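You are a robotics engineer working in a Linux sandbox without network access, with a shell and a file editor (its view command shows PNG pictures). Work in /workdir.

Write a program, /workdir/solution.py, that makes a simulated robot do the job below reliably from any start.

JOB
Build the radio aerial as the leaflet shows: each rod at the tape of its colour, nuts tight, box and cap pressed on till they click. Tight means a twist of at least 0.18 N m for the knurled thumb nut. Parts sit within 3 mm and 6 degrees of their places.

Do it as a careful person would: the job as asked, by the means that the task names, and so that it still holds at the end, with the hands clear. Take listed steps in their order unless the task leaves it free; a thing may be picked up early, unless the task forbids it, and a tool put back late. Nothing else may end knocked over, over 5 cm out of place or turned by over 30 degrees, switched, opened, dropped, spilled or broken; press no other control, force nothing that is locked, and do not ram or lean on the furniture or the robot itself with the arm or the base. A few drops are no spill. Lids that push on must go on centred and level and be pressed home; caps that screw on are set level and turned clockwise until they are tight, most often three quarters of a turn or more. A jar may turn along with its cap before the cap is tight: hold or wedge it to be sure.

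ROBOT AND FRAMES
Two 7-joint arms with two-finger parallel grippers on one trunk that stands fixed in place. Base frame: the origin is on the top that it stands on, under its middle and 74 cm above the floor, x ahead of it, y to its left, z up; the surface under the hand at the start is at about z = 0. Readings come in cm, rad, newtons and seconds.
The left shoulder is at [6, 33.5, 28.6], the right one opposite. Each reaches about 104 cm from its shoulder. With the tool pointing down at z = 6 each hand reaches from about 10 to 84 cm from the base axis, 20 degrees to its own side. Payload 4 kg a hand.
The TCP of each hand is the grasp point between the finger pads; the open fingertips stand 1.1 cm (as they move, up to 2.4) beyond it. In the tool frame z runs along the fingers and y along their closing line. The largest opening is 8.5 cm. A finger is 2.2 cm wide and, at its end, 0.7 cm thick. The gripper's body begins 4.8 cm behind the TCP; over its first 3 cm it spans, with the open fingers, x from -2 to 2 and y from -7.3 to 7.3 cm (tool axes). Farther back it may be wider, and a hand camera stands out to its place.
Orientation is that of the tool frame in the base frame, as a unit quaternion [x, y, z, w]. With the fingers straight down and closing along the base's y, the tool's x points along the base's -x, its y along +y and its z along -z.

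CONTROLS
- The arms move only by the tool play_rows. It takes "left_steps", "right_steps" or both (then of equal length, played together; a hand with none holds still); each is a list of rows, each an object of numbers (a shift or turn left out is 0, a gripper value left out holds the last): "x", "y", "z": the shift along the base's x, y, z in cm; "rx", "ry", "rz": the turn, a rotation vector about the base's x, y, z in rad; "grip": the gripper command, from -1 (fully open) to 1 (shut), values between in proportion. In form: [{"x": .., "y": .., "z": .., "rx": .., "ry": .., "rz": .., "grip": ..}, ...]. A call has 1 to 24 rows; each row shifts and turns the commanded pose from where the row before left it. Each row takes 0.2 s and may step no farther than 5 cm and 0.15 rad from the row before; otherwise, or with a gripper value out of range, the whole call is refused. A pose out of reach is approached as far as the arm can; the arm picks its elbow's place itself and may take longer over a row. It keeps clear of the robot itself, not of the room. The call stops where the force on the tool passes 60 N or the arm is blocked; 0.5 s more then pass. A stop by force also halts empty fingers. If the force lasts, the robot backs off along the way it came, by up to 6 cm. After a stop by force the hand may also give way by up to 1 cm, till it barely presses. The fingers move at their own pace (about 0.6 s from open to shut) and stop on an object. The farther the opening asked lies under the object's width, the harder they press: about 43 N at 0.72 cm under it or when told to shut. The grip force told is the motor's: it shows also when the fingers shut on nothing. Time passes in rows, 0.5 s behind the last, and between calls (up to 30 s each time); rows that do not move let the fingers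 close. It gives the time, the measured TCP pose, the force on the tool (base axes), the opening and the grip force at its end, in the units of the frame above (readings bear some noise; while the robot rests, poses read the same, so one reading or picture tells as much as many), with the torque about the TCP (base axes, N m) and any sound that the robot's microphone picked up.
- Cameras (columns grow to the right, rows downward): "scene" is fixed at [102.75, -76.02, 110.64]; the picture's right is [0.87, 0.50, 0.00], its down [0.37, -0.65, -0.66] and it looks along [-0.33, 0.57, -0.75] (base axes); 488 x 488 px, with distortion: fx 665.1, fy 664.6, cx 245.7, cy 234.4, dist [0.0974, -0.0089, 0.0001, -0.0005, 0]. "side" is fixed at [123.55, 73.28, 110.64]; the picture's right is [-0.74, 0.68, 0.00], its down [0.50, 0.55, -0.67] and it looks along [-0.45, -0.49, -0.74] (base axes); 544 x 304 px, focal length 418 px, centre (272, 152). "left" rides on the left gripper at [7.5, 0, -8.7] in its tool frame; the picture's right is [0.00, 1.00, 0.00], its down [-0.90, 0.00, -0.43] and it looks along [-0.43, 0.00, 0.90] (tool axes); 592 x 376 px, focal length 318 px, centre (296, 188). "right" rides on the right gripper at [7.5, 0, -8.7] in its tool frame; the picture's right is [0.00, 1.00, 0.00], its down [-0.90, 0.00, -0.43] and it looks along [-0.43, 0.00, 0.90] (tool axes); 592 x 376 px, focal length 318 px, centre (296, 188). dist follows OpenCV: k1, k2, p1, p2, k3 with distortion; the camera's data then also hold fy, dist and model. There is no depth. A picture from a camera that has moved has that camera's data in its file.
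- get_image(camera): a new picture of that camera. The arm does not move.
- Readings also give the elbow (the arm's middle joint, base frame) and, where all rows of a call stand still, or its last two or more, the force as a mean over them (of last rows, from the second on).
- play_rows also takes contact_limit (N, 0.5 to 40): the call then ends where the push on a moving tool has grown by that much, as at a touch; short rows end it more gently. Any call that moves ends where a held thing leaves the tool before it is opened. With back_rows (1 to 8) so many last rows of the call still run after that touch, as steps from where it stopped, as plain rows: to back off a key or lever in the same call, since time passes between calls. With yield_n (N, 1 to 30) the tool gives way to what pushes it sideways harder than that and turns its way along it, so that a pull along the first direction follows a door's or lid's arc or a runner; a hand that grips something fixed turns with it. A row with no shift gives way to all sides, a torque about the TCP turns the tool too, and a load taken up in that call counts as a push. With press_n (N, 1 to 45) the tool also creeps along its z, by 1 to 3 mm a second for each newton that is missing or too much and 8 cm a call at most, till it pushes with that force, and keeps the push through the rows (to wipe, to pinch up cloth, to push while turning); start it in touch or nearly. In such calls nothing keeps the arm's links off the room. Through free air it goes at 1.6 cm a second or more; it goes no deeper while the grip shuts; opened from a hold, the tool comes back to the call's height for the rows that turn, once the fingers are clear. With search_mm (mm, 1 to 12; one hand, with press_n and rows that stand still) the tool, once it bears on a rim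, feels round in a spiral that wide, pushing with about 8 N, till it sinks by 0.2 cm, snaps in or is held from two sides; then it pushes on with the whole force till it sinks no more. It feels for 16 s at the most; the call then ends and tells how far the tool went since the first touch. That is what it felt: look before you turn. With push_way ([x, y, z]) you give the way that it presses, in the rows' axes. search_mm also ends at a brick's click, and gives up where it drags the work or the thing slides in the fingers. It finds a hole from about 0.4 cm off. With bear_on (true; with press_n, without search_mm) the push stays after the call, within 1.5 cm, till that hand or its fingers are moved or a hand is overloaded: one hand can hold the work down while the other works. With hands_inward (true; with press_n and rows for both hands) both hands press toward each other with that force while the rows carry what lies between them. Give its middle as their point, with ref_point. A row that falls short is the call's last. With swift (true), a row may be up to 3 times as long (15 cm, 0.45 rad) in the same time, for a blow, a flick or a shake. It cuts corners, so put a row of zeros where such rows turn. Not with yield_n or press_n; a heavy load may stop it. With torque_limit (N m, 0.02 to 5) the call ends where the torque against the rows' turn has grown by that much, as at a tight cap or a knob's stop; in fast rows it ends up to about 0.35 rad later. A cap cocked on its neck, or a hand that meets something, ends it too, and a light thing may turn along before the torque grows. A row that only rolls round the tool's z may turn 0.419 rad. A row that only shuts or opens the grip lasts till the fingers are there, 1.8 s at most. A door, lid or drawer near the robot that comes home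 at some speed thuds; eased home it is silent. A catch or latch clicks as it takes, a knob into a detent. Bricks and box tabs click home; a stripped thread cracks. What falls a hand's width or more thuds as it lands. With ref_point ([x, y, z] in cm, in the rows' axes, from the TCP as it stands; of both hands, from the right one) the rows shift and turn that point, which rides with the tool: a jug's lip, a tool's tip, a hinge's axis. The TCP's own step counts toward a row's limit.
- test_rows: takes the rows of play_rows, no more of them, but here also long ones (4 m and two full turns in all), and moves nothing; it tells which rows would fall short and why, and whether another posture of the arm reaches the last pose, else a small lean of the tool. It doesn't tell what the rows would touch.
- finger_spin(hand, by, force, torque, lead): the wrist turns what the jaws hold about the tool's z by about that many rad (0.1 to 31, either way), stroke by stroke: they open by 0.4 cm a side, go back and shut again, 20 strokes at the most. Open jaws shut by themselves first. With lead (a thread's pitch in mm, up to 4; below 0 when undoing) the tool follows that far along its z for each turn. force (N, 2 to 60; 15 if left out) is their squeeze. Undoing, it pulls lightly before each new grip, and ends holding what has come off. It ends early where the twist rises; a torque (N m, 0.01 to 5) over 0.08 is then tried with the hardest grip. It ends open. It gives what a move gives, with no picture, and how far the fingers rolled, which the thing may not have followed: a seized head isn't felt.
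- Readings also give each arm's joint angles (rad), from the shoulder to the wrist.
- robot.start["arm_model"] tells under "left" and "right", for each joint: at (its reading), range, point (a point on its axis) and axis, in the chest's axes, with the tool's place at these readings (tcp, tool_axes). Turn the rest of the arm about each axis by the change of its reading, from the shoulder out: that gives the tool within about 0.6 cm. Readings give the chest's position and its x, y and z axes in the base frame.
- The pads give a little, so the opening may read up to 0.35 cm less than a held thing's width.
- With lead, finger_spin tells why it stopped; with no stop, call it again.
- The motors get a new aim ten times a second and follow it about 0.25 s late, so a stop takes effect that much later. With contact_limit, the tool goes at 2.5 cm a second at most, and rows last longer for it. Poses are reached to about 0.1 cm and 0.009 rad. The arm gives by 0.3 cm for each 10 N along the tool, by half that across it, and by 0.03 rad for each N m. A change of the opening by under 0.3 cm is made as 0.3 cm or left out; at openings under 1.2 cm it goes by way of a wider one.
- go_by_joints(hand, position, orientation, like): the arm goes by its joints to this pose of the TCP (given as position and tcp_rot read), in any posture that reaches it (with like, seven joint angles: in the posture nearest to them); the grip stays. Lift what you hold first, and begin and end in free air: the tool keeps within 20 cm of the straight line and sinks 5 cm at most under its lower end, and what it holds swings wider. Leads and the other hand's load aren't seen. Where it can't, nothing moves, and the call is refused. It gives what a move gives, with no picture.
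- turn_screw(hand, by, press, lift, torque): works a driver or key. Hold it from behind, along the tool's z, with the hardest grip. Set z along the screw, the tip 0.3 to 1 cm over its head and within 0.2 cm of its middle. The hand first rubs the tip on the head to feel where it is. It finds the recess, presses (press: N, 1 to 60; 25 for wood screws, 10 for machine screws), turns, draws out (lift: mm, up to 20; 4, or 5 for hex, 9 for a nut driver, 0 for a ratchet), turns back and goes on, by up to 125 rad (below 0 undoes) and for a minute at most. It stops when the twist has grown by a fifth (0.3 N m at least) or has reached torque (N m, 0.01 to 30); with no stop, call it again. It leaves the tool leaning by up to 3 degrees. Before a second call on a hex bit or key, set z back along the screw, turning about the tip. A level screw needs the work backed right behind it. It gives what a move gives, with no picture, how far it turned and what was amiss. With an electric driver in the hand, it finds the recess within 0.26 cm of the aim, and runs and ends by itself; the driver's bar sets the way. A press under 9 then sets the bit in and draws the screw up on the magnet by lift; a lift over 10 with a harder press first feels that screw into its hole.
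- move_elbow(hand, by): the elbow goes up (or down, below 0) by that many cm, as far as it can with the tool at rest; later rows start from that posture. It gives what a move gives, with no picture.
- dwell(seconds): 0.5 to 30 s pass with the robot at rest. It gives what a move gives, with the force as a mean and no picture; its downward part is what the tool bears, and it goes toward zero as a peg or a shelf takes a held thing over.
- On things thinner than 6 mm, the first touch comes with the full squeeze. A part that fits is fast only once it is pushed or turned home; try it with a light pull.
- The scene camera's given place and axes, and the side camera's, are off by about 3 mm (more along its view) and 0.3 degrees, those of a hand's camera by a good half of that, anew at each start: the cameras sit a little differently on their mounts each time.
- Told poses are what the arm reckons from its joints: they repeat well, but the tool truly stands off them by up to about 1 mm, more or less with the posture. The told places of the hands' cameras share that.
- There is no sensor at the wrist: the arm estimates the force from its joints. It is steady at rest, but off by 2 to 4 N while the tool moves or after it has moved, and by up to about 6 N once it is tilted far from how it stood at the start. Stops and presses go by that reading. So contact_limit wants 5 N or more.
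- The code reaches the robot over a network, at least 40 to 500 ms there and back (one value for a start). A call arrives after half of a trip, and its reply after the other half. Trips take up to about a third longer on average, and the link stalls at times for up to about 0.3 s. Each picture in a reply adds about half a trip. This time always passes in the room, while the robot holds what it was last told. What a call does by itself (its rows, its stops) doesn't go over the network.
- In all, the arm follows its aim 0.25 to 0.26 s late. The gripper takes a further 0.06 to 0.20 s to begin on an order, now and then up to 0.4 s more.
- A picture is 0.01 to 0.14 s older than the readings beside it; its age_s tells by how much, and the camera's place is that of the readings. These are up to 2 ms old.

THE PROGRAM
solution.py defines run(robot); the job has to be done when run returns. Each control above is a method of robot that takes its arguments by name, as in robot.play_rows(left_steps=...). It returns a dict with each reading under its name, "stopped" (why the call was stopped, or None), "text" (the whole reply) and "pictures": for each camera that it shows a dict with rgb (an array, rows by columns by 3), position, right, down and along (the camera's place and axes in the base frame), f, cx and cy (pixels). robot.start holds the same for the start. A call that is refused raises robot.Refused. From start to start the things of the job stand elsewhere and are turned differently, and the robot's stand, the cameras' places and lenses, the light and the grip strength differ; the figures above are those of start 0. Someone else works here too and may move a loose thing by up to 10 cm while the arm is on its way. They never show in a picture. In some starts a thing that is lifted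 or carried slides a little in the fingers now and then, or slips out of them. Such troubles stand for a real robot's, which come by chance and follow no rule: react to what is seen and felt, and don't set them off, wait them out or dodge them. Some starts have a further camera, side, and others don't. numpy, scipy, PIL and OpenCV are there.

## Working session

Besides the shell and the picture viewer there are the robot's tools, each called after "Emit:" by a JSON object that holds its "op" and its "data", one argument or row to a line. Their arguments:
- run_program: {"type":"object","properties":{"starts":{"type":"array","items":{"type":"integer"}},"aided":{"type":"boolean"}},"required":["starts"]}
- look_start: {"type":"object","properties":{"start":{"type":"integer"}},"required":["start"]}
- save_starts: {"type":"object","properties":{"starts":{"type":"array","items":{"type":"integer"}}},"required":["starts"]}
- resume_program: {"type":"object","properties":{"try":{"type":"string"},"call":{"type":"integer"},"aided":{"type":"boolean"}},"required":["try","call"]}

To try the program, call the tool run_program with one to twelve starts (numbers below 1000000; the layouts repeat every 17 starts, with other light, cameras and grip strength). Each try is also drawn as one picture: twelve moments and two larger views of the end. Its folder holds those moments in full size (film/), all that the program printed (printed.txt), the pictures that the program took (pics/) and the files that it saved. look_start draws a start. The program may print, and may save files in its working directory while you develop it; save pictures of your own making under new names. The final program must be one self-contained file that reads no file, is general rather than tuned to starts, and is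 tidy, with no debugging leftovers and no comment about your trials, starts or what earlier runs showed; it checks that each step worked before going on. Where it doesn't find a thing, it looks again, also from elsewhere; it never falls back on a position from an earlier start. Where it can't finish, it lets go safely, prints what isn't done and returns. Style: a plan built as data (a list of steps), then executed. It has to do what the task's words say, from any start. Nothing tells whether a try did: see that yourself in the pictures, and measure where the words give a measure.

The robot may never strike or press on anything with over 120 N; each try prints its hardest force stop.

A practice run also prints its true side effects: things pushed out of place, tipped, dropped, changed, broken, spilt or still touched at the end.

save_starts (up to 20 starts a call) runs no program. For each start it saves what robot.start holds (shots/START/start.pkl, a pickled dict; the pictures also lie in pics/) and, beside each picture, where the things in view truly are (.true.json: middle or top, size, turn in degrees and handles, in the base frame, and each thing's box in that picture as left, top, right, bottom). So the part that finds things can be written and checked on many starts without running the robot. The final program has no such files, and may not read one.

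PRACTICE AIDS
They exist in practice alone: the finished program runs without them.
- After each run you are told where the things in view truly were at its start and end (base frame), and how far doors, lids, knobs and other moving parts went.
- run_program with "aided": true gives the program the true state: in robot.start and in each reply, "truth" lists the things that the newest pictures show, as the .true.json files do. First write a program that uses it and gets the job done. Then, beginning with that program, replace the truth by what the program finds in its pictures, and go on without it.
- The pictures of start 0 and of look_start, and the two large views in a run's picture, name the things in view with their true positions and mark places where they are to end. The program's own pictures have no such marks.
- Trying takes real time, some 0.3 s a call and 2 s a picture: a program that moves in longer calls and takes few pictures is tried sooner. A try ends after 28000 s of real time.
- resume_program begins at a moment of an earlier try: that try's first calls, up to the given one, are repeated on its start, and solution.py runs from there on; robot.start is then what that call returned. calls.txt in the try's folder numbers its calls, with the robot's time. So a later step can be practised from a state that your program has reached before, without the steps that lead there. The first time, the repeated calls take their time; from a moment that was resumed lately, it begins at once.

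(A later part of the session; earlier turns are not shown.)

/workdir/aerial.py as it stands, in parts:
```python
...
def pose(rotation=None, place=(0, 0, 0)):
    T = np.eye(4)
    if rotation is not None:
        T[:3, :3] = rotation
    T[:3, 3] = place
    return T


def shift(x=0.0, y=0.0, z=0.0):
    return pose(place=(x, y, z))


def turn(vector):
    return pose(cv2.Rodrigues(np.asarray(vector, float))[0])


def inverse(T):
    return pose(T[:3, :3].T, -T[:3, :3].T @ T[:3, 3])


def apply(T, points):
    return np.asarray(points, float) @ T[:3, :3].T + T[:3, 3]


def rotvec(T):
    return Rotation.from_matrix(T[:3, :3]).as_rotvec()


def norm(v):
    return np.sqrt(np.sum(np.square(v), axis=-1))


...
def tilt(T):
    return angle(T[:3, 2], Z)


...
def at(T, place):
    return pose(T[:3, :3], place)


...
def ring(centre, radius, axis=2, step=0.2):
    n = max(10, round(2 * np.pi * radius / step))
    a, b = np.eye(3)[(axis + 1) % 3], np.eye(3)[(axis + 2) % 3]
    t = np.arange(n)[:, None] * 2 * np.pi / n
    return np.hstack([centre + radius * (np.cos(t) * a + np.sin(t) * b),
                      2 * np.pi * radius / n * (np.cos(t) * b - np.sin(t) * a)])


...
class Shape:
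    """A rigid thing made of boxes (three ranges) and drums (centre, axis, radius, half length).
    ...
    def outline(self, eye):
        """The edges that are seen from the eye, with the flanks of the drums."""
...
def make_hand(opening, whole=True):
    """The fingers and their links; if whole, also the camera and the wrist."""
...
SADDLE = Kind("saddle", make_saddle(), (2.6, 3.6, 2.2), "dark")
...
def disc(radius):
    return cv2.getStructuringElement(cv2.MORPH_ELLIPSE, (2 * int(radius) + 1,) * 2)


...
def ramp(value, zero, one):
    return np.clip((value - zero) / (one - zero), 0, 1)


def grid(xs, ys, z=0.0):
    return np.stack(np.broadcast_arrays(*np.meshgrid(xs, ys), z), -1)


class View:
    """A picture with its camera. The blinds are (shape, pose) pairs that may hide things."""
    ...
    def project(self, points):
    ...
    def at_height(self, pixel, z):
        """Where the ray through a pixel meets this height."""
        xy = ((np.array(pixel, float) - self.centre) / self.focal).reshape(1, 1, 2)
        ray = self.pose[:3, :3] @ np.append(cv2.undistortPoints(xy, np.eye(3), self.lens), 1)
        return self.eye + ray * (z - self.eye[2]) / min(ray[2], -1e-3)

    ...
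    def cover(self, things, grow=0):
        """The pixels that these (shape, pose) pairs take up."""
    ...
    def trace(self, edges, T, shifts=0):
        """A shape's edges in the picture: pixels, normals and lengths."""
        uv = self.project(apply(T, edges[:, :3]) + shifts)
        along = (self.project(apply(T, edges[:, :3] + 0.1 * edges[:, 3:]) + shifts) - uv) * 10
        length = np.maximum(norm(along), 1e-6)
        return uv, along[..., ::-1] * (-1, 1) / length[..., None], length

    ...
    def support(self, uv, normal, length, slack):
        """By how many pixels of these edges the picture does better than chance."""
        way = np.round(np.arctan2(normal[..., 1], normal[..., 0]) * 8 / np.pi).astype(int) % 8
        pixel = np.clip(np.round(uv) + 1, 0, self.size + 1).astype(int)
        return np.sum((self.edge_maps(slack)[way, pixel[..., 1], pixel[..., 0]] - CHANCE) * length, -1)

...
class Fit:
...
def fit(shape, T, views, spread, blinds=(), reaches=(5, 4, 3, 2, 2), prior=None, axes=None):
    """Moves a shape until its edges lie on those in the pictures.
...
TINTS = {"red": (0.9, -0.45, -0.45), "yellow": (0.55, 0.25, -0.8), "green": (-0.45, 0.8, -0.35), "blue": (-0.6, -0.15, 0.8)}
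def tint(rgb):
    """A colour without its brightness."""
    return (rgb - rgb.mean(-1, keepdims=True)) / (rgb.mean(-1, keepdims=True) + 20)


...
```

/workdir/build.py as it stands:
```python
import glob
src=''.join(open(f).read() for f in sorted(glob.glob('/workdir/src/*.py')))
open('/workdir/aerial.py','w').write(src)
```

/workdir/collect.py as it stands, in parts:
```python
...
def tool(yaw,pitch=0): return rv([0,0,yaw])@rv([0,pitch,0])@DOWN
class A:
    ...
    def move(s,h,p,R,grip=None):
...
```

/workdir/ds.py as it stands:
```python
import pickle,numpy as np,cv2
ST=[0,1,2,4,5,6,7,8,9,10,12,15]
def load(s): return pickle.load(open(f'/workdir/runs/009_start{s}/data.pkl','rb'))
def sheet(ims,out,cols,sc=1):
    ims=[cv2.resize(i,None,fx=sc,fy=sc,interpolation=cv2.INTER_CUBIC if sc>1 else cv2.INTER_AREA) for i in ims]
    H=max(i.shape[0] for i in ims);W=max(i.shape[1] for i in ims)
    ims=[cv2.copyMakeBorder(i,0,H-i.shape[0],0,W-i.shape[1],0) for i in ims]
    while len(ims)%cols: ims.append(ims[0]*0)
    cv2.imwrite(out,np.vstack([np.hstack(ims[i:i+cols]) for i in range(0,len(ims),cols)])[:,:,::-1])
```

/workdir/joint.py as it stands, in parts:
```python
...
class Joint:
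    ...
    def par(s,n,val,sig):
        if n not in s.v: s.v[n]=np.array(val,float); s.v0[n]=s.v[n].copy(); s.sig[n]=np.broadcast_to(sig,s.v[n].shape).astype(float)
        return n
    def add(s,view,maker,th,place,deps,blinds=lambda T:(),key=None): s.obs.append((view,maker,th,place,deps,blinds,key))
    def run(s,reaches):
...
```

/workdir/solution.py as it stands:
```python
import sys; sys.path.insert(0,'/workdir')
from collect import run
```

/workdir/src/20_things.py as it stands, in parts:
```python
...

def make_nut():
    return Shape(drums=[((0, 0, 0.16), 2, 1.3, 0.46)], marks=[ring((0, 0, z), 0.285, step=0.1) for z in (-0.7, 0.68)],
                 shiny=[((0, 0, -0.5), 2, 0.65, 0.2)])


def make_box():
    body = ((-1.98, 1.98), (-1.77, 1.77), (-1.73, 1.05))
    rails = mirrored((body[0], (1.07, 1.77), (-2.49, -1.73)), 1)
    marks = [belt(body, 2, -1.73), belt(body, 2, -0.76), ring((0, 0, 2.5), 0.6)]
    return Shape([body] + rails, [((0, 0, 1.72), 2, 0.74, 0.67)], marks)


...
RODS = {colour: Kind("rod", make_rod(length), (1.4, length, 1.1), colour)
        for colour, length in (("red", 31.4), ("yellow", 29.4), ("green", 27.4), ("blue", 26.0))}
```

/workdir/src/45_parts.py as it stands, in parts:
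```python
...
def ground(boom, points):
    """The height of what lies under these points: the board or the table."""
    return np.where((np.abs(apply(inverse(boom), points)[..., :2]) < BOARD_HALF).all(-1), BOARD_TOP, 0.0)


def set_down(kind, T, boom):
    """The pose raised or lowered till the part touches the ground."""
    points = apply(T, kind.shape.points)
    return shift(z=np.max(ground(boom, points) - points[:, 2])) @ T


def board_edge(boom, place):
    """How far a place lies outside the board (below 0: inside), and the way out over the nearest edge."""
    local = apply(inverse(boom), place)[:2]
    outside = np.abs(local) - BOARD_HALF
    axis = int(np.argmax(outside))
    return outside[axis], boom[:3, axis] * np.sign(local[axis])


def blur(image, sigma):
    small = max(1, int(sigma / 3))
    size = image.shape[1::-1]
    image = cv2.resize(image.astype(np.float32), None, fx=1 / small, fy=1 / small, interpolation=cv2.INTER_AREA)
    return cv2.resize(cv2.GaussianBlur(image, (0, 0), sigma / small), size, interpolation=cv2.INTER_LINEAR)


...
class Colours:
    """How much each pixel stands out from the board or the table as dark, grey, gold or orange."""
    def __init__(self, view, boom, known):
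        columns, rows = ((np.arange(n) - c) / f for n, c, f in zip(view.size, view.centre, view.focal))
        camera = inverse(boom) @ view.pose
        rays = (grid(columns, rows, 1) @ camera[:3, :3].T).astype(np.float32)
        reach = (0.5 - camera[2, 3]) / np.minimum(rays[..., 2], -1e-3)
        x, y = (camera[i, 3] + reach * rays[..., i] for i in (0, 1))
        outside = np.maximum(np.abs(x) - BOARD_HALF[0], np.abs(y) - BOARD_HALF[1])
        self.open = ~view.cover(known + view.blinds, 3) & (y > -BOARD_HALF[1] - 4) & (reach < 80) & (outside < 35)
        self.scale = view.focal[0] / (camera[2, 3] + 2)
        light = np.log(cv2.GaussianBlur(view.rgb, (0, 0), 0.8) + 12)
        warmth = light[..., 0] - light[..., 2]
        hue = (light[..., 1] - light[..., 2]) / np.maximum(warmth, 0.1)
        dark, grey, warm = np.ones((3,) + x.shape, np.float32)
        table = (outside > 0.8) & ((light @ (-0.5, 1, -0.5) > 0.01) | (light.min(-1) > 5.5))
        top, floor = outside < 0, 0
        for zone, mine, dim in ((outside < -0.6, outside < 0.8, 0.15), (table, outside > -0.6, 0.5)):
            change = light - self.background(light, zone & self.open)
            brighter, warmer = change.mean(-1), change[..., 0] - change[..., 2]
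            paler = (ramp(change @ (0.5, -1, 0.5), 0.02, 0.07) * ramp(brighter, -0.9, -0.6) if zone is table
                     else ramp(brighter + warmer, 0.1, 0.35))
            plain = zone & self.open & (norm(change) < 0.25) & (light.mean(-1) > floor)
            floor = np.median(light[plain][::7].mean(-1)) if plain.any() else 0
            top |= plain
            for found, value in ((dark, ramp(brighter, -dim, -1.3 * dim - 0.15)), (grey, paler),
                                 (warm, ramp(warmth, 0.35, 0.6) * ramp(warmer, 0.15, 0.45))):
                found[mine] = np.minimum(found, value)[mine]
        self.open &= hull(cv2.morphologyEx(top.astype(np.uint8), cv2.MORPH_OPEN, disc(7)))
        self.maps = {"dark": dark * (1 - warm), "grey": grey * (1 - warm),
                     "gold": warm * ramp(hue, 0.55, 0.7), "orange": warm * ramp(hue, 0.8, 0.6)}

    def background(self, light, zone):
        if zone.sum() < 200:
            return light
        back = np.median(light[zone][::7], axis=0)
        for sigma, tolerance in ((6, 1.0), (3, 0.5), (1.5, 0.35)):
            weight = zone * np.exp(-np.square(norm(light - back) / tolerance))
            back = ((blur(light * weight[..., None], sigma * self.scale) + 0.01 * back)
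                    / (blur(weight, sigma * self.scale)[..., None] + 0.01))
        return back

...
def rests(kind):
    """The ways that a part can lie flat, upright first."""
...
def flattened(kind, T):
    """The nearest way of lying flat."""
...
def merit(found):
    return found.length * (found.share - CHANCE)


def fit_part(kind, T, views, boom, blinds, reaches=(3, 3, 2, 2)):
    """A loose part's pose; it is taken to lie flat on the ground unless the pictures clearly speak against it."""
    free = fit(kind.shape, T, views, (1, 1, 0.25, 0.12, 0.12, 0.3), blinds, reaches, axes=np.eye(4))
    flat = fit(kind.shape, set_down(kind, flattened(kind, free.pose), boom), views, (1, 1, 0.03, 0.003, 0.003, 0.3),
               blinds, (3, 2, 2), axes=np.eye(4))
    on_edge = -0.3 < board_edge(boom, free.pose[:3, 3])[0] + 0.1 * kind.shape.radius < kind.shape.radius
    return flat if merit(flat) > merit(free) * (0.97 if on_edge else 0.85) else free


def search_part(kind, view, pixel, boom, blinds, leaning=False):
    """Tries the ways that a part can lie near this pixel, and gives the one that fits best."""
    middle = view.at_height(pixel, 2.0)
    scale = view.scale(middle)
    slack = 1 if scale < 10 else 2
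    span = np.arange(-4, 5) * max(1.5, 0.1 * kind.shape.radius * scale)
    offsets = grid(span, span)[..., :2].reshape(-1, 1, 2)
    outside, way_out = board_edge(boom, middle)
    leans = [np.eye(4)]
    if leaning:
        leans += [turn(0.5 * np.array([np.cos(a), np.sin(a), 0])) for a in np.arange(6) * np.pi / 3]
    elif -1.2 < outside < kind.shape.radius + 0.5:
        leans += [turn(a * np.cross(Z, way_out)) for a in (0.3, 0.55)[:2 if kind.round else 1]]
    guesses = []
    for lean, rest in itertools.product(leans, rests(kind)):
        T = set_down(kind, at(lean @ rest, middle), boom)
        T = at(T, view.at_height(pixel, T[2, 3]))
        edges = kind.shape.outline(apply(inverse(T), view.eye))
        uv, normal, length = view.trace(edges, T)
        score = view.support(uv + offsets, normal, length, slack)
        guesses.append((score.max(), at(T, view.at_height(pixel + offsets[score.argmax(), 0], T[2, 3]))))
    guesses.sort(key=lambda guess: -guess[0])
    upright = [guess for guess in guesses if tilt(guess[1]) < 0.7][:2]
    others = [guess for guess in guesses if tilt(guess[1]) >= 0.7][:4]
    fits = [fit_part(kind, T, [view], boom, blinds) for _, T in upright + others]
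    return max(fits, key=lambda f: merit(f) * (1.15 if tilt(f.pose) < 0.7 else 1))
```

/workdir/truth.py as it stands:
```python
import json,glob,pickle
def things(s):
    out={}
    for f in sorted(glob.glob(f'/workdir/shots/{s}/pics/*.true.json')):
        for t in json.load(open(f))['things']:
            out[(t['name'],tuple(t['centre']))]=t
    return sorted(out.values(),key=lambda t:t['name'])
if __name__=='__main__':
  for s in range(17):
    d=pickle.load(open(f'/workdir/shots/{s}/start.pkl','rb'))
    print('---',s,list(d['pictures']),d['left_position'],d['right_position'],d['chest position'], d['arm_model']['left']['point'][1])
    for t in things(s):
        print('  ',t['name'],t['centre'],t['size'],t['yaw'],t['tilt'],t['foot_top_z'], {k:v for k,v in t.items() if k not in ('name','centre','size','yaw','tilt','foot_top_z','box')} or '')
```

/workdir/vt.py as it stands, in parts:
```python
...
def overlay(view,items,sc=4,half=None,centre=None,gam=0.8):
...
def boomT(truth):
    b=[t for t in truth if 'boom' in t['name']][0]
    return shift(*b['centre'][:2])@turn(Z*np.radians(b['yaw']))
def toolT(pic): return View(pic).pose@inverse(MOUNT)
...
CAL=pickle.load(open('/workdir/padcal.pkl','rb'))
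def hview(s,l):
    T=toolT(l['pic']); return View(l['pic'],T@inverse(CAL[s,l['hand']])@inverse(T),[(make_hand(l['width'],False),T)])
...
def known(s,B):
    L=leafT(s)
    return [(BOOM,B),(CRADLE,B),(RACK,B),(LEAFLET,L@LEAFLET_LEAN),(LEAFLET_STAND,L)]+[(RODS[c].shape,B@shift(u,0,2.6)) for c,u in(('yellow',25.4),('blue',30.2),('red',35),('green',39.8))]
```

View /workdir/view/a.png

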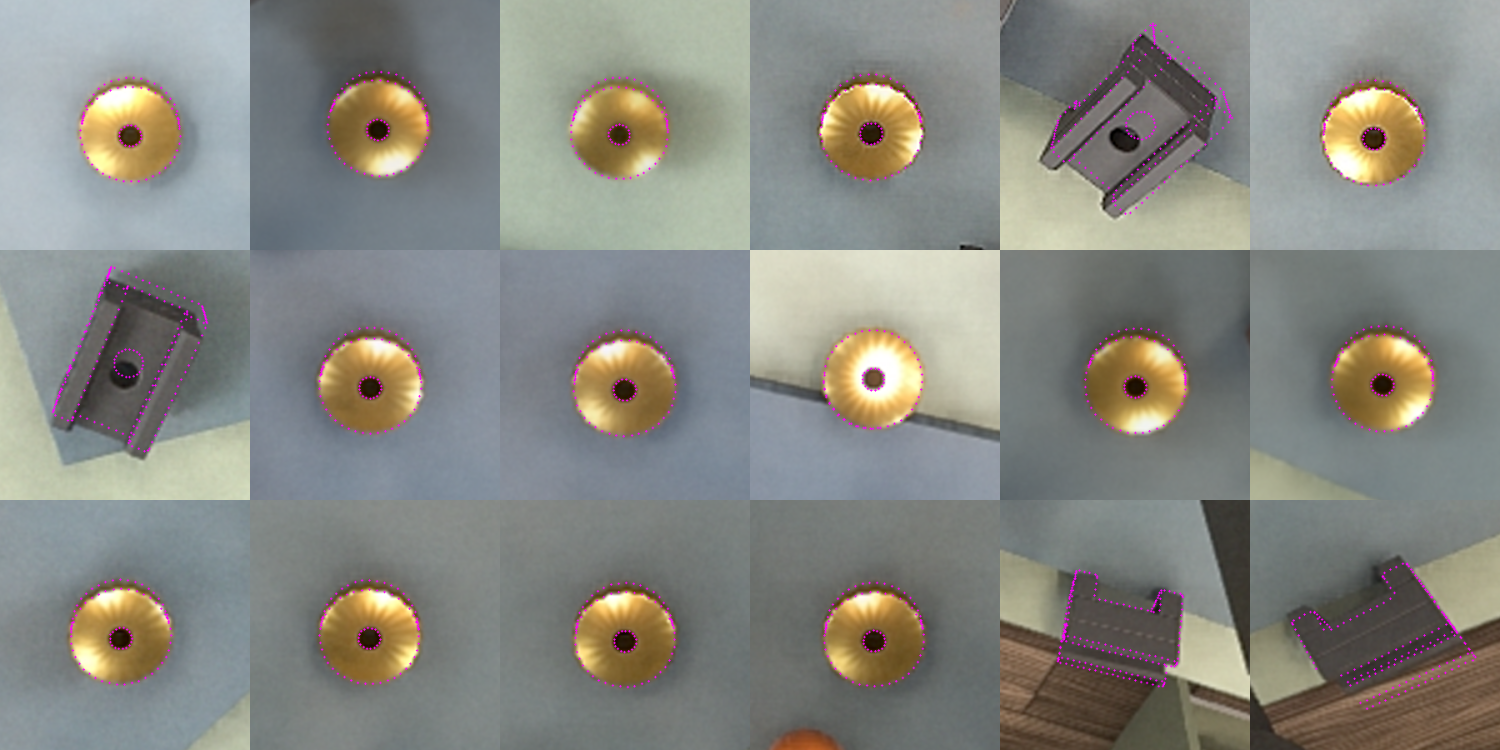

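```bash
cd /workdir; cat > t6.py <<'E'
from joint import *
def nut(t):
    r,z1,r0,z0,hr,hz=t
    sh=Shape(drums=[((0,0,(z0+z1)/2),2,r,(z1-z0)/2)],marks=[ring((0,0,hz),hr,step=.1)],step=.21); return sh
def ldv(f,h='right'):
    d=pickle.load(open(f,'rb')); T=toolT(d['pic']); return d,T,View(d['pic'],T@inverse(CAL[0,h])@inverse(T),[(make_hand(d[h+'_gripper_width'],False),T)])
j=Joint(); j.par('nut',[1.31,.62,1.3,-.2,.285,.68],[.03,.1,.1,.2,.05,.02]); ims=[]
for f in [f'runs/005_start0/nut{i}.pkl' for i in range(4)]+['runs/006_start0/n0.pkl']:
    d,T,v=ldv(f); ts=[t for t in d['truth'] if 'nut' in t['name']]; t=min(ts,key=lambda t:norm(v.project(np.array(t['centre']))-(296,188)))
    P=shift(*t['centre']); a=j.par(f,np.zeros(3),[.15,.15,.05]); j.add(v,nut,'nut',lambda p,P=P,a=a:at(P,P[:3,3]+p[a]),[a]); print(t['centre'],v.eye-t['centre'])
j.run([5,4,3,2,2]); print(j.v['nut'],[j.v[k] for k in j.v if k!='nut'])
for o in j.obs: ims.append(cv2.resize(overlay(o[0],[(o[1](j.v['nut']),o[3](j.v),())],5),(310,310),interpolation=cv2.INTER_AREA))
sheet(ims,'view/a.png',5)
E
python3 t6.py
```

```text
[56.0, -6.6, 21.7] [-6.501 14.289  1.963]
[55.9, -5.3, 22.0] [-6.521 12.688  1.672]
[56.1, -6.1, 21.8] [-6.892 13.478  1.832]
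[55.9, -4.2, 23.0] [-7.282 22.453  2.019]
[57.9, -9.0, 9.6] [-7.561 -0.028 10.617]
reach 5 med 0.801 in 0.45
reach 4 med 0.622 in 0.553
reach 3 med 0.514 in 0.628
reach 2 med 0.368 in 0.714
reach 2 med 0.375 in 0.691
[ 1.309  0.598  1.3   -0.118  0.311  0.681] [array([-0.014,  0.058, -0.044]), array([-0.029, -0.002,  0.015]), array([-0.059, -0.056,  0.046]), array([-0.086, -0.033, -0.014]), array([0.08 , 0.121, 0.002])]
```

View /workdir/view/a.png

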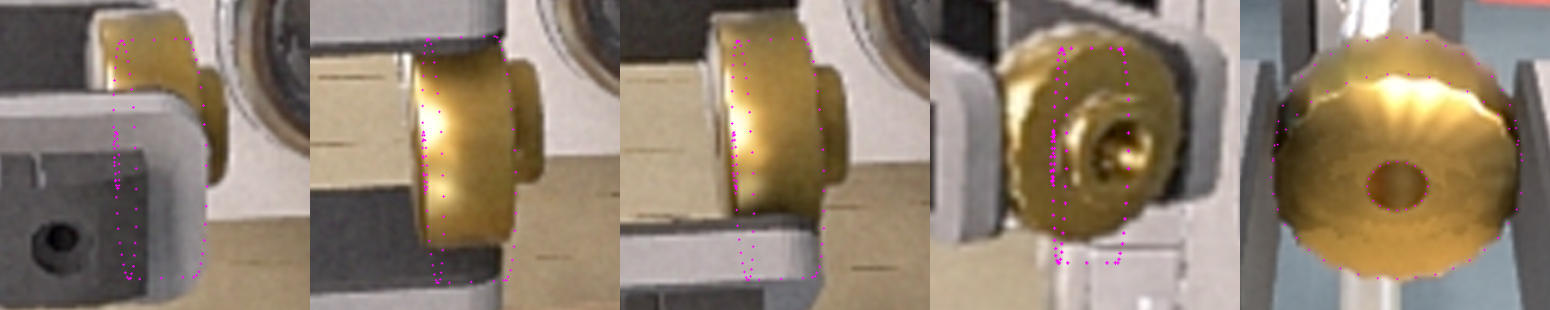

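```bash
cd /workdir; python3 - <<'E'
p='src/20_things.py'; s=open(p).read()
a=s.index('def make_nut'); b=s.index('def make_box')
s=s[:a]+'''def make_nut():
    holes = [ring((0, 0, z), 0.295, step=0.1) for z in (-0.7, 0.68)]
    return Shape(drums=[((0, 0, 0.22), 2, 1.31, 0.38)], marks=holes + [ring((0, 0, -0.7), 0.62)],
                 shiny=[((0, 0, -0.2), 2, 1.15, 0.15), ((0, 0, -0.5), 2, 0.62, 0.2)])


'''+s[b:]
open(p,'w').write(s)
p='src/45_parts.py'; s=open(p).read()
s=s.replace('''"grey": grey * (1 - warm),''','''"grey": grey * ramp(warmth, 0.8, 0.6),''')
a=s.index('def search_part')
s=s[:a]+'''def search_part(kind, view, pixel, boom, blinds, leaning=False):
    """Tries the ways that a part can lie near this pixel, and gives the one that fits best."""
    middle = view.at_height(pixel, 2.0)
    scale = view.scale(middle)
    slack = 1 if scale < 10 else 2
    span = np.arange(-6, 7) * max(1.5, 0.075 * kind.shape.radius * scale)
    offsets = grid(span, span)[..., :2].reshape(-1, 1, 2)
    outside, way_out = board_edge(boom, middle)
    leans = [np.eye(4)]
    if leaning:
        leans += [turn(0.45 * np.array([np.cos(a), np.sin(a), 0])) for a in np.arange(6) * np.pi / 3]
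    elif -1.5 < outside < kind.shape.radius + 0.5:
        leans += [turn(0.38 * np.cross(Z, way_out))]
    guesses = []
    for lean, rest in itertools.product(leans, rests(kind)):
        T = set_down(kind, at(lean @ rest, middle), boom)
        T = at(T, view.at_height(pixel, T[2, 3]))
        uv, normal, length = view.trace(kind.shape.outline(apply(inverse(T), view.eye)), T)
        score = view.support(uv + offsets, normal, length, slack)
        guesses.append((score.max(), at(T, view.at_height(pixel + offsets[score.argmax(), 0], T[2, 3]))))
    guesses.sort(key=lambda guess: -guess[0])
    upright = [T for _, T in guesses if tilt(T) < 0.7][:4]
    others = [T for _, T in guesses if tilt(T) >= 0.7][:5]
    fits = [fit_part(kind, T, [view], boom, blinds) for T in upright + others]
    return max(fits, key=lambda f: merit(f) * (1.15 if tilt(f.pose) < 0.7 else 1))


def fit_rod(kind, T, views, blinds, loose=1.0):
    """A rod's pose near a guess; its roll shows only at the block, so several are tried."""
    fits = [fit(kind.shape, T @ turn(roll * Y), views, loose * np.array((0.5, 0.5, 0.3, 0.02, 0.2, 0.03)), blinds)
            for roll in (0, -0.3, 0.3, -0.7, 0.7, np.pi / 2)]
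    found = max(fits, key=merit)
    return found if found.pose[2, 2] > 0 else Fit(found.pose @ turn(np.pi * Y), found.share, found.length)


def search_rod(kind, view, hidden, blinds):
    """Looks for the rod's two coloured tips, and fits it between them."""
    tints = tint(cv2.GaussianBlur(view.rgb, (0, 0), 1))
    likeness = tints @ (TINTS[kind.colour] / norm(TINTS[kind.colour]))
    patch = (likeness > 0.33) & (likeness > 0.9 * norm(tints)) & ~hidden
    _, _, stats, centres = cv2.connectedComponentsWithStats(patch.astype(np.uint8))
    tips = [centre for centre, area in zip(centres[1:], stats[1:, cv2.CC_STAT_AREA])
            if 0.8 < area / view.scale(view.at_height(centre, 2.5)) ** 2 < 7]
    fits = []
    for pair in itertools.combinations(tips[:12], 2):
        apart = norm(view.at_height(pair[0], 0) - view.at_height(pair[1], 0))
        height = view.eye[2] * (1 - (kind.size[1] - 3.1) / apart)
        if -0.5 < height < 9:
            for slope in (0, -2, 2, -4, 4):
                a, b = (view.at_height(tip, max(height + end * slope, 0.5)) for tip, end in zip(pair, (-1, 1)))
                along = (b - a) / norm(b - a)
                across = np.cross(along, Z) / norm(np.cross(along, Z))
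                guess = pose(np.column_stack([across, along, np.cross(across, along)]), (a + b) / 2)
                fits.append(fit_rod(kind, guess, [view], blinds, 2))
                if fits[-1].share > 0.6:
                    break
    return max(fits, key=merit, default=None)
'''
open(p,'w').write(s)
E
python3 build.py; python3 t5.py saddle nut box cap; cat > t7.py <<'E'
from vt import *
import time
t0=time.time()
for s in ST:
    d=load(s); B=boomT(d['start']['truth']); kn=known(s,B); out=[]
    for i in (0,1):
        v=hview(s,d['log'][i]); hid=v.cover([kn[0]]+kn[3:5]+v.blinds,3)
        for c,kind in RODS.items():
            t=[t for t in d['start']['truth']+d['log'][1]['truth'] if t['name'].startswith(c)][0]
            f=search_rod(kind,v,hid,[])
            if f is None: out.append('--'); continue
            e=f.pose[:3,3]-t['centre']; v2=hview(s,d['log'][4]); g=fit_rod(kind,f.pose,[v2],[]); e2=g.pose[:3,3]-t['centre']
            out.append(f'{norm(e):.1f}/{f.share:.2f}>{norm(e2):.1f}/{g.share:.2f}/{np.degrees(np.arcsin(g.pose[:3,2]@B[:3,0])):.0f}')
    print(s,*out)
print(time.time()-t0)
E
python3 t7.py
```

```text
(1, 12, 'nut') [0.89 0.81 0.39 3.03 0.   0.  ]
(2, 16, 'saddle') [ 0.65  0.9   0.36  1.14  0.   -0.41]
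(2, 18, 'saddle') [ 0.55  0.87  0.47 20.98 17.    0.57]
(2, 19, 'saddle') [ 0.59  0.93  0.48 21.14 17.   -0.26]
(2, 24, 'nut') [0.8  0.8  0.46 2.45 0.   0.  ]
(2, 25, 'nut') [0.81 0.83 0.35 3.29 0.   0.  ]
(4, 19, 'saddle') [ 0.59  0.52  0.42  0.01 17.   -3.18]
no spot 5 18 saddle
(6, 18, 'nut') [0.93 0.76 0.41 0.38 0.   0.  ]
(6, 25, 'nut') [ 0.84  0.59  0.4   9.05 18.    0.  ]
(9, 10, 'nut') [0.93 0.88 0.46 0.57 0.   0.  ]
(9, 11, 'nut') [0.92 0.89 0.53 1.52 0.   0.  ]
(9, 20, 'nut') [0.91 0.9  0.5  0.62 0.   0.  ]
(9, 21, 'nut') [0.91 0.88 0.48 1.09 0.   0.  ]
(9, 24, 'saddle') [ 0.66  0.89  0.42 24.59 27.    1.5 ]
(10, 13, 'nut') [0.9  0.8  0.46 0.4  0.   0.  ]
(12, 12, 'saddle') [  0.62   0.87   0.85  91.43   0.   -79.17]
(12, 17, 'nut') [0.87 0.84 0.37 0.17 0.   0.  ]
no spot 12 20 box
no spot 12 21 box
(15, 10, 'nut') [0.9  0.85 0.44 0.66 0.   0.  ]
(15, 21, 'saddle') [ 0.56  0.94  0.14  7.11 17.   -6.89]
0.4282398442964296 s each
saddle 91 share/fill/err [0.55 0.6  0.73 0.85] [0.52 0.83 0.91 0.99] [0.03 0.09 0.17 0.85]
nut 48 share/fill/err [0.75 0.8  0.84 0.93] [0.59 0.74 0.79 0.9 ] [0.06 0.12 0.18 0.53]
box 22 share/fill/err [0.7  0.7  0.73 0.85] [0.56 0.66 0.7  0.76] [0.06 0.07 0.15 0.26]
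cap 24 share/fill/err [0.78 0.8  0.85 0.93] [0.77 0.81 0.97 0.99] [0.1  0.12 0.19 0.26]
0 39.7/0.48>39.7/0.00/-6 0.1/0.90>0.4/0.92/-11 -- 0.3/0.87>0.2/0.83/-11 13.9/0.32>13.7/0.11/-28 -- 0.3/0.83>0.1/0.91/-18 --
1 37.7/0.42>37.5/0.42/-9 0.2/0.85>0.2/0.83/-10 -- 0.4/0.85>0.1/0.81/-11 -- -- 0.3/0.86>0.2/0.89/-20 --
2 13.7/0.23>13.7/0.09/30 0.3/0.76>0.0/0.69/-11 -- 0.1/0.70>0.0/0.66/-10 13.5/0.28>13.5/0.12/28 -- -- --
4 40.6/0.48>40.6/0.00/-12 0.3/0.86>0.3/0.89/-10 -- 0.3/0.88>0.1/0.75/-12 13.6/0.29>13.7/0.17/27 -- 0.2/0.88>0.1/0.91/-18 --
5 38.7/0.43>38.7/0.00/1 0.3/0.77>0.3/0.77/-9 -- 0.3/0.72>0.1/0.65/-10 13.9/0.24>13.8/0.14/18 -- 0.4/0.78>0.3/0.78/-17 --
6 39.5/0.49>39.5/0.00/-6 0.2/0.88>0.4/0.92/-10 -- 0.5/0.89>0.2/0.69/4 13.5/0.34>13.5/0.20/28 -- 0.6/0.85>0.2/0.77/-23 --
7 29.2/0.49>29.1/0.38/11 0.1/0.84>0.1/0.84/-9 -- 0.3/0.84>0.2/0.75/-11 10.6/0.33>10.7/0.18/19 -- 0.1/0.83>0.2/0.88/-20 --
8 39.5/0.47>39.5/0.00/-6 0.2/0.85>0.2/0.86/-10 -- 0.4/0.89>0.1/0.67/2 12.9/0.29>12.8/0.14/30 -- 0.1/0.88>0.2/0.90/-18 --
9 40.6/0.43>40.6/0.00/-12 0.2/0.86>0.2/0.87/-9 -- 0.2/0.76>0.2/0.69/-11 13.6/0.27>13.7/0.08/34 -- 0.1/0.82>0.2/0.87/-18 --
10 40.6/0.45>40.6/0.00/0 0.2/0.84>0.3/0.83/-13 -- 0.1/0.78>0.2/0.76/-13 13.8/0.27>13.8/0.15/22 -- 0.3/0.75>0.2/0.88/-18 --
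12 41.0/0.47>41.0/0.00/-0 0.2/0.89>0.3/0.81/-13 -- 0.1/0.74>0.1/0.83/-13 10.5/0.35>10.5/0.23/19 -- 0.2/0.82>0.1/0.89/-18 --
15 39.6/0.50>39.6/0.00/-6 0.1/0.86>0.4/0.92/-11 -- 0.3/0.89>0.2/0.83/-11 13.8/0.33>13.8/0.20/27 -- 0.3/0.89>0.2/0.93/-18 --
42.2572124004364
```

```bash
cd /workdir; python3 - <<'E'
p='src/45_parts.py'; s=open(p).read()
s=s.replace('''            weight = zone * np.exp(-np.square(norm(light - back) / tolerance))
''','''            change = light - back
            weight = zone * np.exp(-(np.square(norm(change)) + np.square(change @ (2.5, -5, 2.5))) / tolerance ** 2)
''')
s=s.replace("for sigma, tolerance in ((6, 1.0), (3, 0.5), (1.5, 0.35)):","for sigma, tolerance in ((8, 0.9), (4, 0.45), (2.5, 0.3)):")
a=s.index('def fit_part'); b=s.index('def search_part')
s=s[:a]+'''def fit_part(kind, T, views, boom, blinds, reaches=(3, 3, 2, 2)):
    """A loose part's pose; it is taken to lie flat on the ground unless the pictures clearly speak against it."""
    free = fit(kind.shape, T, views, (1, 1, 0.2, 0.12, 0.12, 0.3), blinds, reaches, axes=np.eye(4))
    level = flattened(kind, free.pose)
    flat = fit(kind.shape, grounded(kind, level, boom, views[0].eye), views, (1, 1, 0.02, 0.003, 0.003, 0.3),
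               blinds, (3, 2, 2), axes=np.eye(4))
    on_edge = -0.6 < board_edge(boom, free.pose[:3, 3])[0] < kind.shape.radius
    lean, dropped = norm(rotvec(level @ inverse(free.pose))), grounded(kind, free.pose, boom, views[0].eye)
    near_ground = abs(dropped[2, 3] - free.pose[2, 3]) < 0.7
    if merit(flat) > merit(free) * (0.6 if lean < 0.1 and near_ground else 0.97 if on_edge else 0.85):
        return flat
    return Fit(dropped, free.share, free.length) if near_ground and len(views) == 1 else free


'''+s[b:]
s=s.replace('''def board_edge''','''def grounded(kind, T, boom, eye):
    """The pose moved along the line of sight till the part touches the ground."""
    sight = T[:3, 3] - eye
    return at(T, T[:3, 3] + sight * (set_down(kind, T, boom)[2, 3] - T[2, 3]) / min(sight[2], -1))


def board_edge''')
open(p,'w').write(s)
E
python3 build.py; python3 t5.py saddle nut box;  python3 - <<'E'
from vt import *
ims=[]
for s,i in((5,18),(12,20),(12,12),(4,19)):
    d=load(s); B=boomT(d['start']['truth']); v=hview(s,d['log'][i]); C=Colours(v,B,known(s,B)); m=C.maps
    im=v.rgb*0.5+(m['dark'][...,None]*[0,40,150]+m['gold'][...,None]*[120,120,0]+m['orange'][...,None]*[150,0,0]+m['grey'][...,None]*[0,120,40])*C.open[...,None]
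    ims.append(np.clip(im*(0.5+0.5*C.open[...,None]),0,255).astype(np.uint8)[:300,120:472]); 
sheet(ims,'view/b.png',4,1.1)
E
```

```text
(2, 12, 'saddle') [ 0.52  0.96  0.33 88.41  0.   45.02]
(2, 18, 'saddle') [ 0.51  0.87  1.04 22.15 17.    1.58]
(2, 19, 'saddle') [ 0.5   0.92  0.93 18.57 17.   -0.06]
(4, 19, 'saddle') [ 0.49  0.58  0.44  0.04 17.   -5.59]
no spot 5 18 saddle
(5, 22, 'saddle') [0.53 0.93 0.48 0.01 0.   0.16]
(6, 24, 'nut') [ 0.84  0.73  0.19  9.58 18.    0.  ]
(6, 25, 'nut') [ 0.83  0.59  0.12 24.19 18.    0.  ]
(12, 12, 'saddle') [  0.62   0.89   0.91  91.45   0.   -79.43]
(15, 21, 'saddle') [ 0.55  0.93  0.24  6.66 17.   -7.13]
0.49238770432267454 s each
saddle 91 share/fill/err [0.49 0.58 0.72 0.85] [0.58 0.89 0.95 1.  ] [0.03 0.08 0.17 1.04]
nut 48 share/fill/err [0.7  0.75 0.81 0.87] [0.59 0.73 0.79 0.87] [0.06 0.1  0.16 0.23]
box 24 share/fill/err [0.61 0.69 0.73 0.84] [0.68 0.71 0.74 0.81] [0.06 0.07 0.15 0.25]
```

View /workdir/view/b.png

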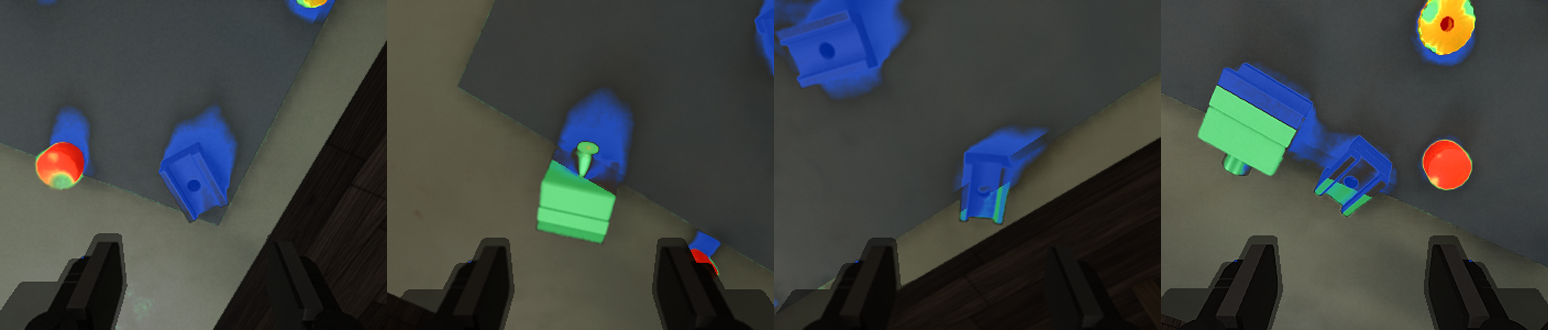

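```bash
cd /workdir; cat > t8.py <<'E'
from vt import *
for s in ST:
    d=load(s); B=boomT(d['start']['truth']); kn=known(s,B); A=[];S=[]
    for l in d['log']:
        if l['tag']!='part' or 'saddle' not in l['part']['name'] or l['part']['tilt'] or l['part']['centre'][2]<1.9: continue
        t=l['part']; v=hview(s,l); P=shift(*t['centre'])@turn(Z*np.radians(t['yaw'])); C=Colours(v,B,kn)
        m=v.cover([(SADDLE.shape,P)]); ins=cv2.erode(m.astype(np.uint8),disc(4))>0; ring_=v.cover([(SADDLE.shape,P)],30)&~v.cover([(SADDLE.shape,P)],6)&C.open
        light=np.log(cv2.GaussianBlur(v.rgb,(0,0),0.8)+12); far=v.cover([(SADDLE.shape,P)],60)&~v.cover([(SADDLE.shape,P)],30)&C.open
        back=np.median(light[far],0); ch=light-back; F=np.stack([ch.mean(-1),ch[...,0]-ch[...,2],ch@(.5,-1,.5)],-1)
        A.append(F[ins]); S.append(F[ring_&(C.maps['dark']>.7)])
    A=np.vstack(A);S=np.vstack(S); q=lambda a:' '.join('%.2f..%.2f'%tuple(np.percentile(a[:,j],[10,90])) for j in range(3)) if len(a) else ''
    print(s,'saddle',q(A),'| shadow',len(S)//8,q(S))
E
python3 t8.py
```

```text
0 saddle -0.97..-0.50 0.13..0.20 0.04..0.05 | shadow 141 -0.83..-0.39 -0.13..-0.05 0.00..0.02
1 saddle -0.91..-0.38 0.11..0.22 0.03..0.05 | shadow 491 -0.65..-0.31 -0.02..0.21 -0.01..0.01
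2 saddle -0.99..-0.43 0.15..0.24 0.02..0.05 | shadow 807 -0.97..-0.34 0.05..0.18 -0.01..0.04
4 saddle -0.99..-0.52 0.15..0.21 0.03..0.06 | shadow 4 -0.37..-0.34 0.03..0.04 -0.00..0.02
5 saddle -1.08..-0.50 -0.01..0.21 0.02..0.08 | shadow 369 -0.68..-0.38 -0.17..0.07 -0.02..0.05
6 saddle -0.89..-0.45 0.09..0.19 0.03..0.05 | shadow 1165 -0.88..-0.34 -0.02..0.09 -0.01..0.02
7 saddle -0.98..-0.49 0.07..0.21 0.03..0.05 | shadow 286 -0.89..-0.34 -0.06..0.06 -0.01..0.02
8 saddle -0.87..-0.38 0.12..0.22 0.02..0.05 | shadow 1296 -0.64..-0.31 -0.01..0.06 -0.01..0.01
9 saddle -0.96..-0.51 0.12..0.21 0.03..0.06 | shadow 184 -0.61..-0.40 -0.04..0.03 0.01..0.03
10 saddle -0.97..-0.47 0.08..0.31 0.02..0.05 | shadow 1270 -0.61..-0.33 0.03..0.20 -0.03..-0.00
12 saddle -1.04..-0.44 0.13..0.24 0.03..0.05 | shadow 1026 -0.68..-0.35 0.01..0.09 -0.02..0.01
15 saddle -1.03..-0.51 0.13..0.22 0.04..0.06 | shadow 24 -0.94..-0.37 -0.04..0.19 -0.00..0.05
```

```bash
cd /workdir; python3 - <<'E'
p='src/45_parts.py'; s=open(p).read()
a=s.index("            brighter, warmer = change.mean(-1)"); b=s.index("        self.open &= hull")
s=s[:a]+'''            brighter, warmer, pinker = change.mean(-1), change[..., 0] - change[..., 2], blur(change @ (0.5, -1, 0.5), 1.2)
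            plain = zone & self.open & (norm(change) < 0.25) & (light.mean(-1) > floor)
            floor = np.median(light[plain][::7].mean(-1)) if plain.any() else 0
            top |= plain
            darker = ramp(brighter, -dim, -dim - 0.2) * (0.2 + 0.8 * ramp(pinker, 0.01, 0.03))     # a shadow keeps its hue
            paler = ramp(pinker, 0.02, 0.07) * ramp(brighter, -0.7, -0.45) if zone is table else ramp(brighter + warmer, 0.1, 0.35)
            for found, value in ((dark, darker), (grey, paler), (warm, ramp(warmth, 0.35, 0.6) * ramp(warmer, 0.15, 0.45))):
                found[mine] = np.minimum(found, value)[mine]
'''+s[b:]
s=s.replace("((outside < -0.6, outside < 0.8, 0.15), (table, outside > -0.6, 0.5))","((outside < -0.6, outside < 0.8, 0.05), (table, outside > -0.6, 0.45))")
s=s.replace('''    return max(fits, key=lambda f: merit(f) * (1.15 if tilt(f.pose) < 0.7 else 1))
''','''    rank = lambda f: merit(f) * (1.15 if tilt(f.pose) < 0.7 else 1)
    if scale > 10:
        for start in sorted(fits, key=rank)[-2:]:
            fits += [fit_part(kind, T, [view], boom, blinds) for T in around(start.pose, 0.3, 0.15)]
    return max(fits, key=rank)
''')
s=s.replace('''def search_part''','''def around(T, far, angle):
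    """Poses close by, from which a fit may find a better match."""
    return ([shift(*(side * far * way)) @ T for way in (X, Y) for side in (-1, 1)]
            + [at(turn(side * angle * way) @ T, T[:3, 3]) for way in (X, Y, Z) for side in (-1, 1)])


def search_part''')
open(p,'w').write(s)
E
python3 build.py; python3 t5.py saddle box
```

```text
(2, 19, 'saddle') [ 0.59  0.86  0.84 21.28 17.   -0.26]
(4, 19, 'saddle') [ 0.68  0.67  0.2  10.48 17.   -1.46]
(10, 23, 'saddle') [0.7  0.87 0.27 9.17 0.   0.86]
0.9170288854631884 s each
saddle 92 share/fill/err [0.51 0.61 0.73 0.85] [0.67 0.84 0.88 0.95] [0.03 0.08 0.16 0.84]
box 24 share/fill/err [0.62 0.7  0.73 0.84] [0.67 0.69 0.73 0.81] [0.06 0.07 0.15 0.25]
```

```bash
cd /workdir; cat > exp1.py <<'E'
from collect import *
def run(robot):
    a=A(robot); h='right'; f=open('log.txt','w')
    def P(*x): print(*x,file=f,flush=True)
    def cam(): return np.array(robot.get_image(camera=h)['pictures'][h]['position'])
    def go(tag,rows,**kw):
        p0,R0=a.pose(h); t0=a.r['time']; a.r.update(robot.play_rows(right_steps=rows,**kw)); p,R=a.pose(h)
        P(tag,'d',np.round(p-p0,2),'rot',np.round(Rot.from_matrix(R@R0.T).as_rotvec(),3),'at',p,'F',a.r[h+'_contact_force'],'dt',round(a.r['time']-t0,1),a.r['stopped'])
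    def dw():
        p0,_=a.pose(h); a.r.update(robot.dwell(seconds=0.5)); P('   dwell',np.round(a.pose(h)[0]-p0,2))
    import io,contextlib
    for tgt,yaw in(([58,-14,14],0),([50,-25,14],-1.57)):
        with contextlib.redirect_stdout(io.StringIO()): a.move(h,tgt,tool(yaw))
        P('arrive',a.pose(h)[0]); dw(); dw(); P('cam',cam())
        for d in({'x':.05},{'x':.05},{'x':-.1},{'y':.1},{'y':-.2},{'x':.03,'y':.03},{},{}): go(str(d),[d])
        P('cam',cam())
        go('x.1 +2still',[{'x':.1},{},{}]); dw()
        go('down2 plain',[{'z':-.5}]*4); dw(); go('up2',[{'z':2}]); dw()
        go('down2 contact',[{'z':-.2}]*10,contact_limit=6); dw(); go('down2 contact',[{'z':-.2}]*10,contact_limit=6); dw()
        go('down2 contact long',[{'z':-2}],contact_limit=6); dw()
        go('up',[{'z':3}]*2); go('rx.02',[{'rx':.02}]); go('rx-.01',[{'rx':-.01}])
    r=robot.test_rows(right_steps=[{'x':10},{'x':30},{'x':-40},{'rz':2.5},{'rz':-5}]); P({k:v for k,v in r.items()})
    r=robot.test_rows(right_steps=[{'x':5}]); P(r)
    r=robot.test_rows(right_steps=[{'y':45},{'x':-15,'y':10}]); P(r)
    r=robot.test_rows(right_steps=[{'x':-35,'y':-5,'z':-5}]); P(r)
E
echo "from exp1 import run" > solution.py; sed -i '1i import sys; sys.path.insert(0,"/workdir")' solution.py
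```

```text
(no output)
```

Emit:
{"op": "run_program", "data": {
  "starts": [0],
  "aided": true
}}

```text
start 0: the program ran to its end; ended at 77 s after 60 calls; force stops 0; side effects: none; picture: runs/010_start0/film.png
truly, at the start (base frame, cm): rod saddle middle [72.6, -8.0, 2.0], turned -23.0 degrees; red-tipped rod middle [58.0, 43.0, 2.6], turned 90.0 degrees; rod saddle middle [59.2, -35.3, 1.6], turned -174.0 degrees; yellow-tipped rod middle [58.0, 33.4, 2.6], turned 90.0 degrees; rod saddle middle [73.6, -21.3, 2.0], turned 15.0 degrees; green-tipped rod middle [58.0, 47.8, 2.6], turned 90.0 degrees; rod saddle middle [45.1, 5.9, 2.0], turned -22.0 degrees; blue-tipped rod middle [58.0, 38.2, 2.6], turned 90.0 degrees; knurled thumb nut middle [66.8, -23.4, 1.6], turned 2.0 degrees; knurled thumb nut middle [57.6, -24.3, 1.6], turned 46.0 degrees; knurled thumb nut middle [52.2, -25.2, 1.6], turned -89.0 degrees; knurled thumb nut middle [30.8, -21.2, 0.7], turned -47.0 degrees; feed box middle [53.0, -31.5, 3.4], turned 90.0 degrees; weather cap middle [60.3, -30.0, 1.9], turned -145.0 degrees; aerial leaflet middle [31.1, 15.6, 13.3], turned 89.0 degrees; aerial boom middle [58.0, 8.0, 5.3], turned 90.0 degrees
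truly, at the end (base frame, cm): rod saddle middle [72.6, -8.0, 2.0], turned -23.0 degrees; red-tipped rod middle [58.0, 43.0, 2.6], turned 90.0 degrees; rod saddle middle [59.2, -35.3, 1.6], turned -174.0 degrees; yellow-tipped rod middle [58.0, 33.4, 2.6], turned 90.0 degrees; rod saddle middle [73.6, -21.3, 2.0], turned 15.0 degrees; green-tipped rod middle [58.0, 47.8, 2.6], turned 90.0 degrees; rod saddle middle [45.1, 5.9, 2.0], turned -22.0 degrees; blue-tipped rod middle [58.0, 38.2, 2.6], turned 90.0 degrees; knurled thumb nut middle [66.8, -23.4, 1.6], turned 2.0 degrees; knurled thumb nut middle [57.6, -24.3, 1.6], turned 46.0 degrees; knurled thumb nut middle [52.2, -25.2, 1.6], turned -89.0 degrees; knurled thumb nut middle [30.8, -21.2, 0.7], turned -47.0 degrees; feed box middle [53.0, -31.5, 3.4], turned 90.0 degrees; weather cap middle [60.3, -30.0, 1.9], turned -145.0 degrees; aerial leaflet middle [31.1, 15.6, 13.3], turned 89.0 degrees; aerial boom middle [58.0, 8.0, 5.3], turned 90.0 degrees
```

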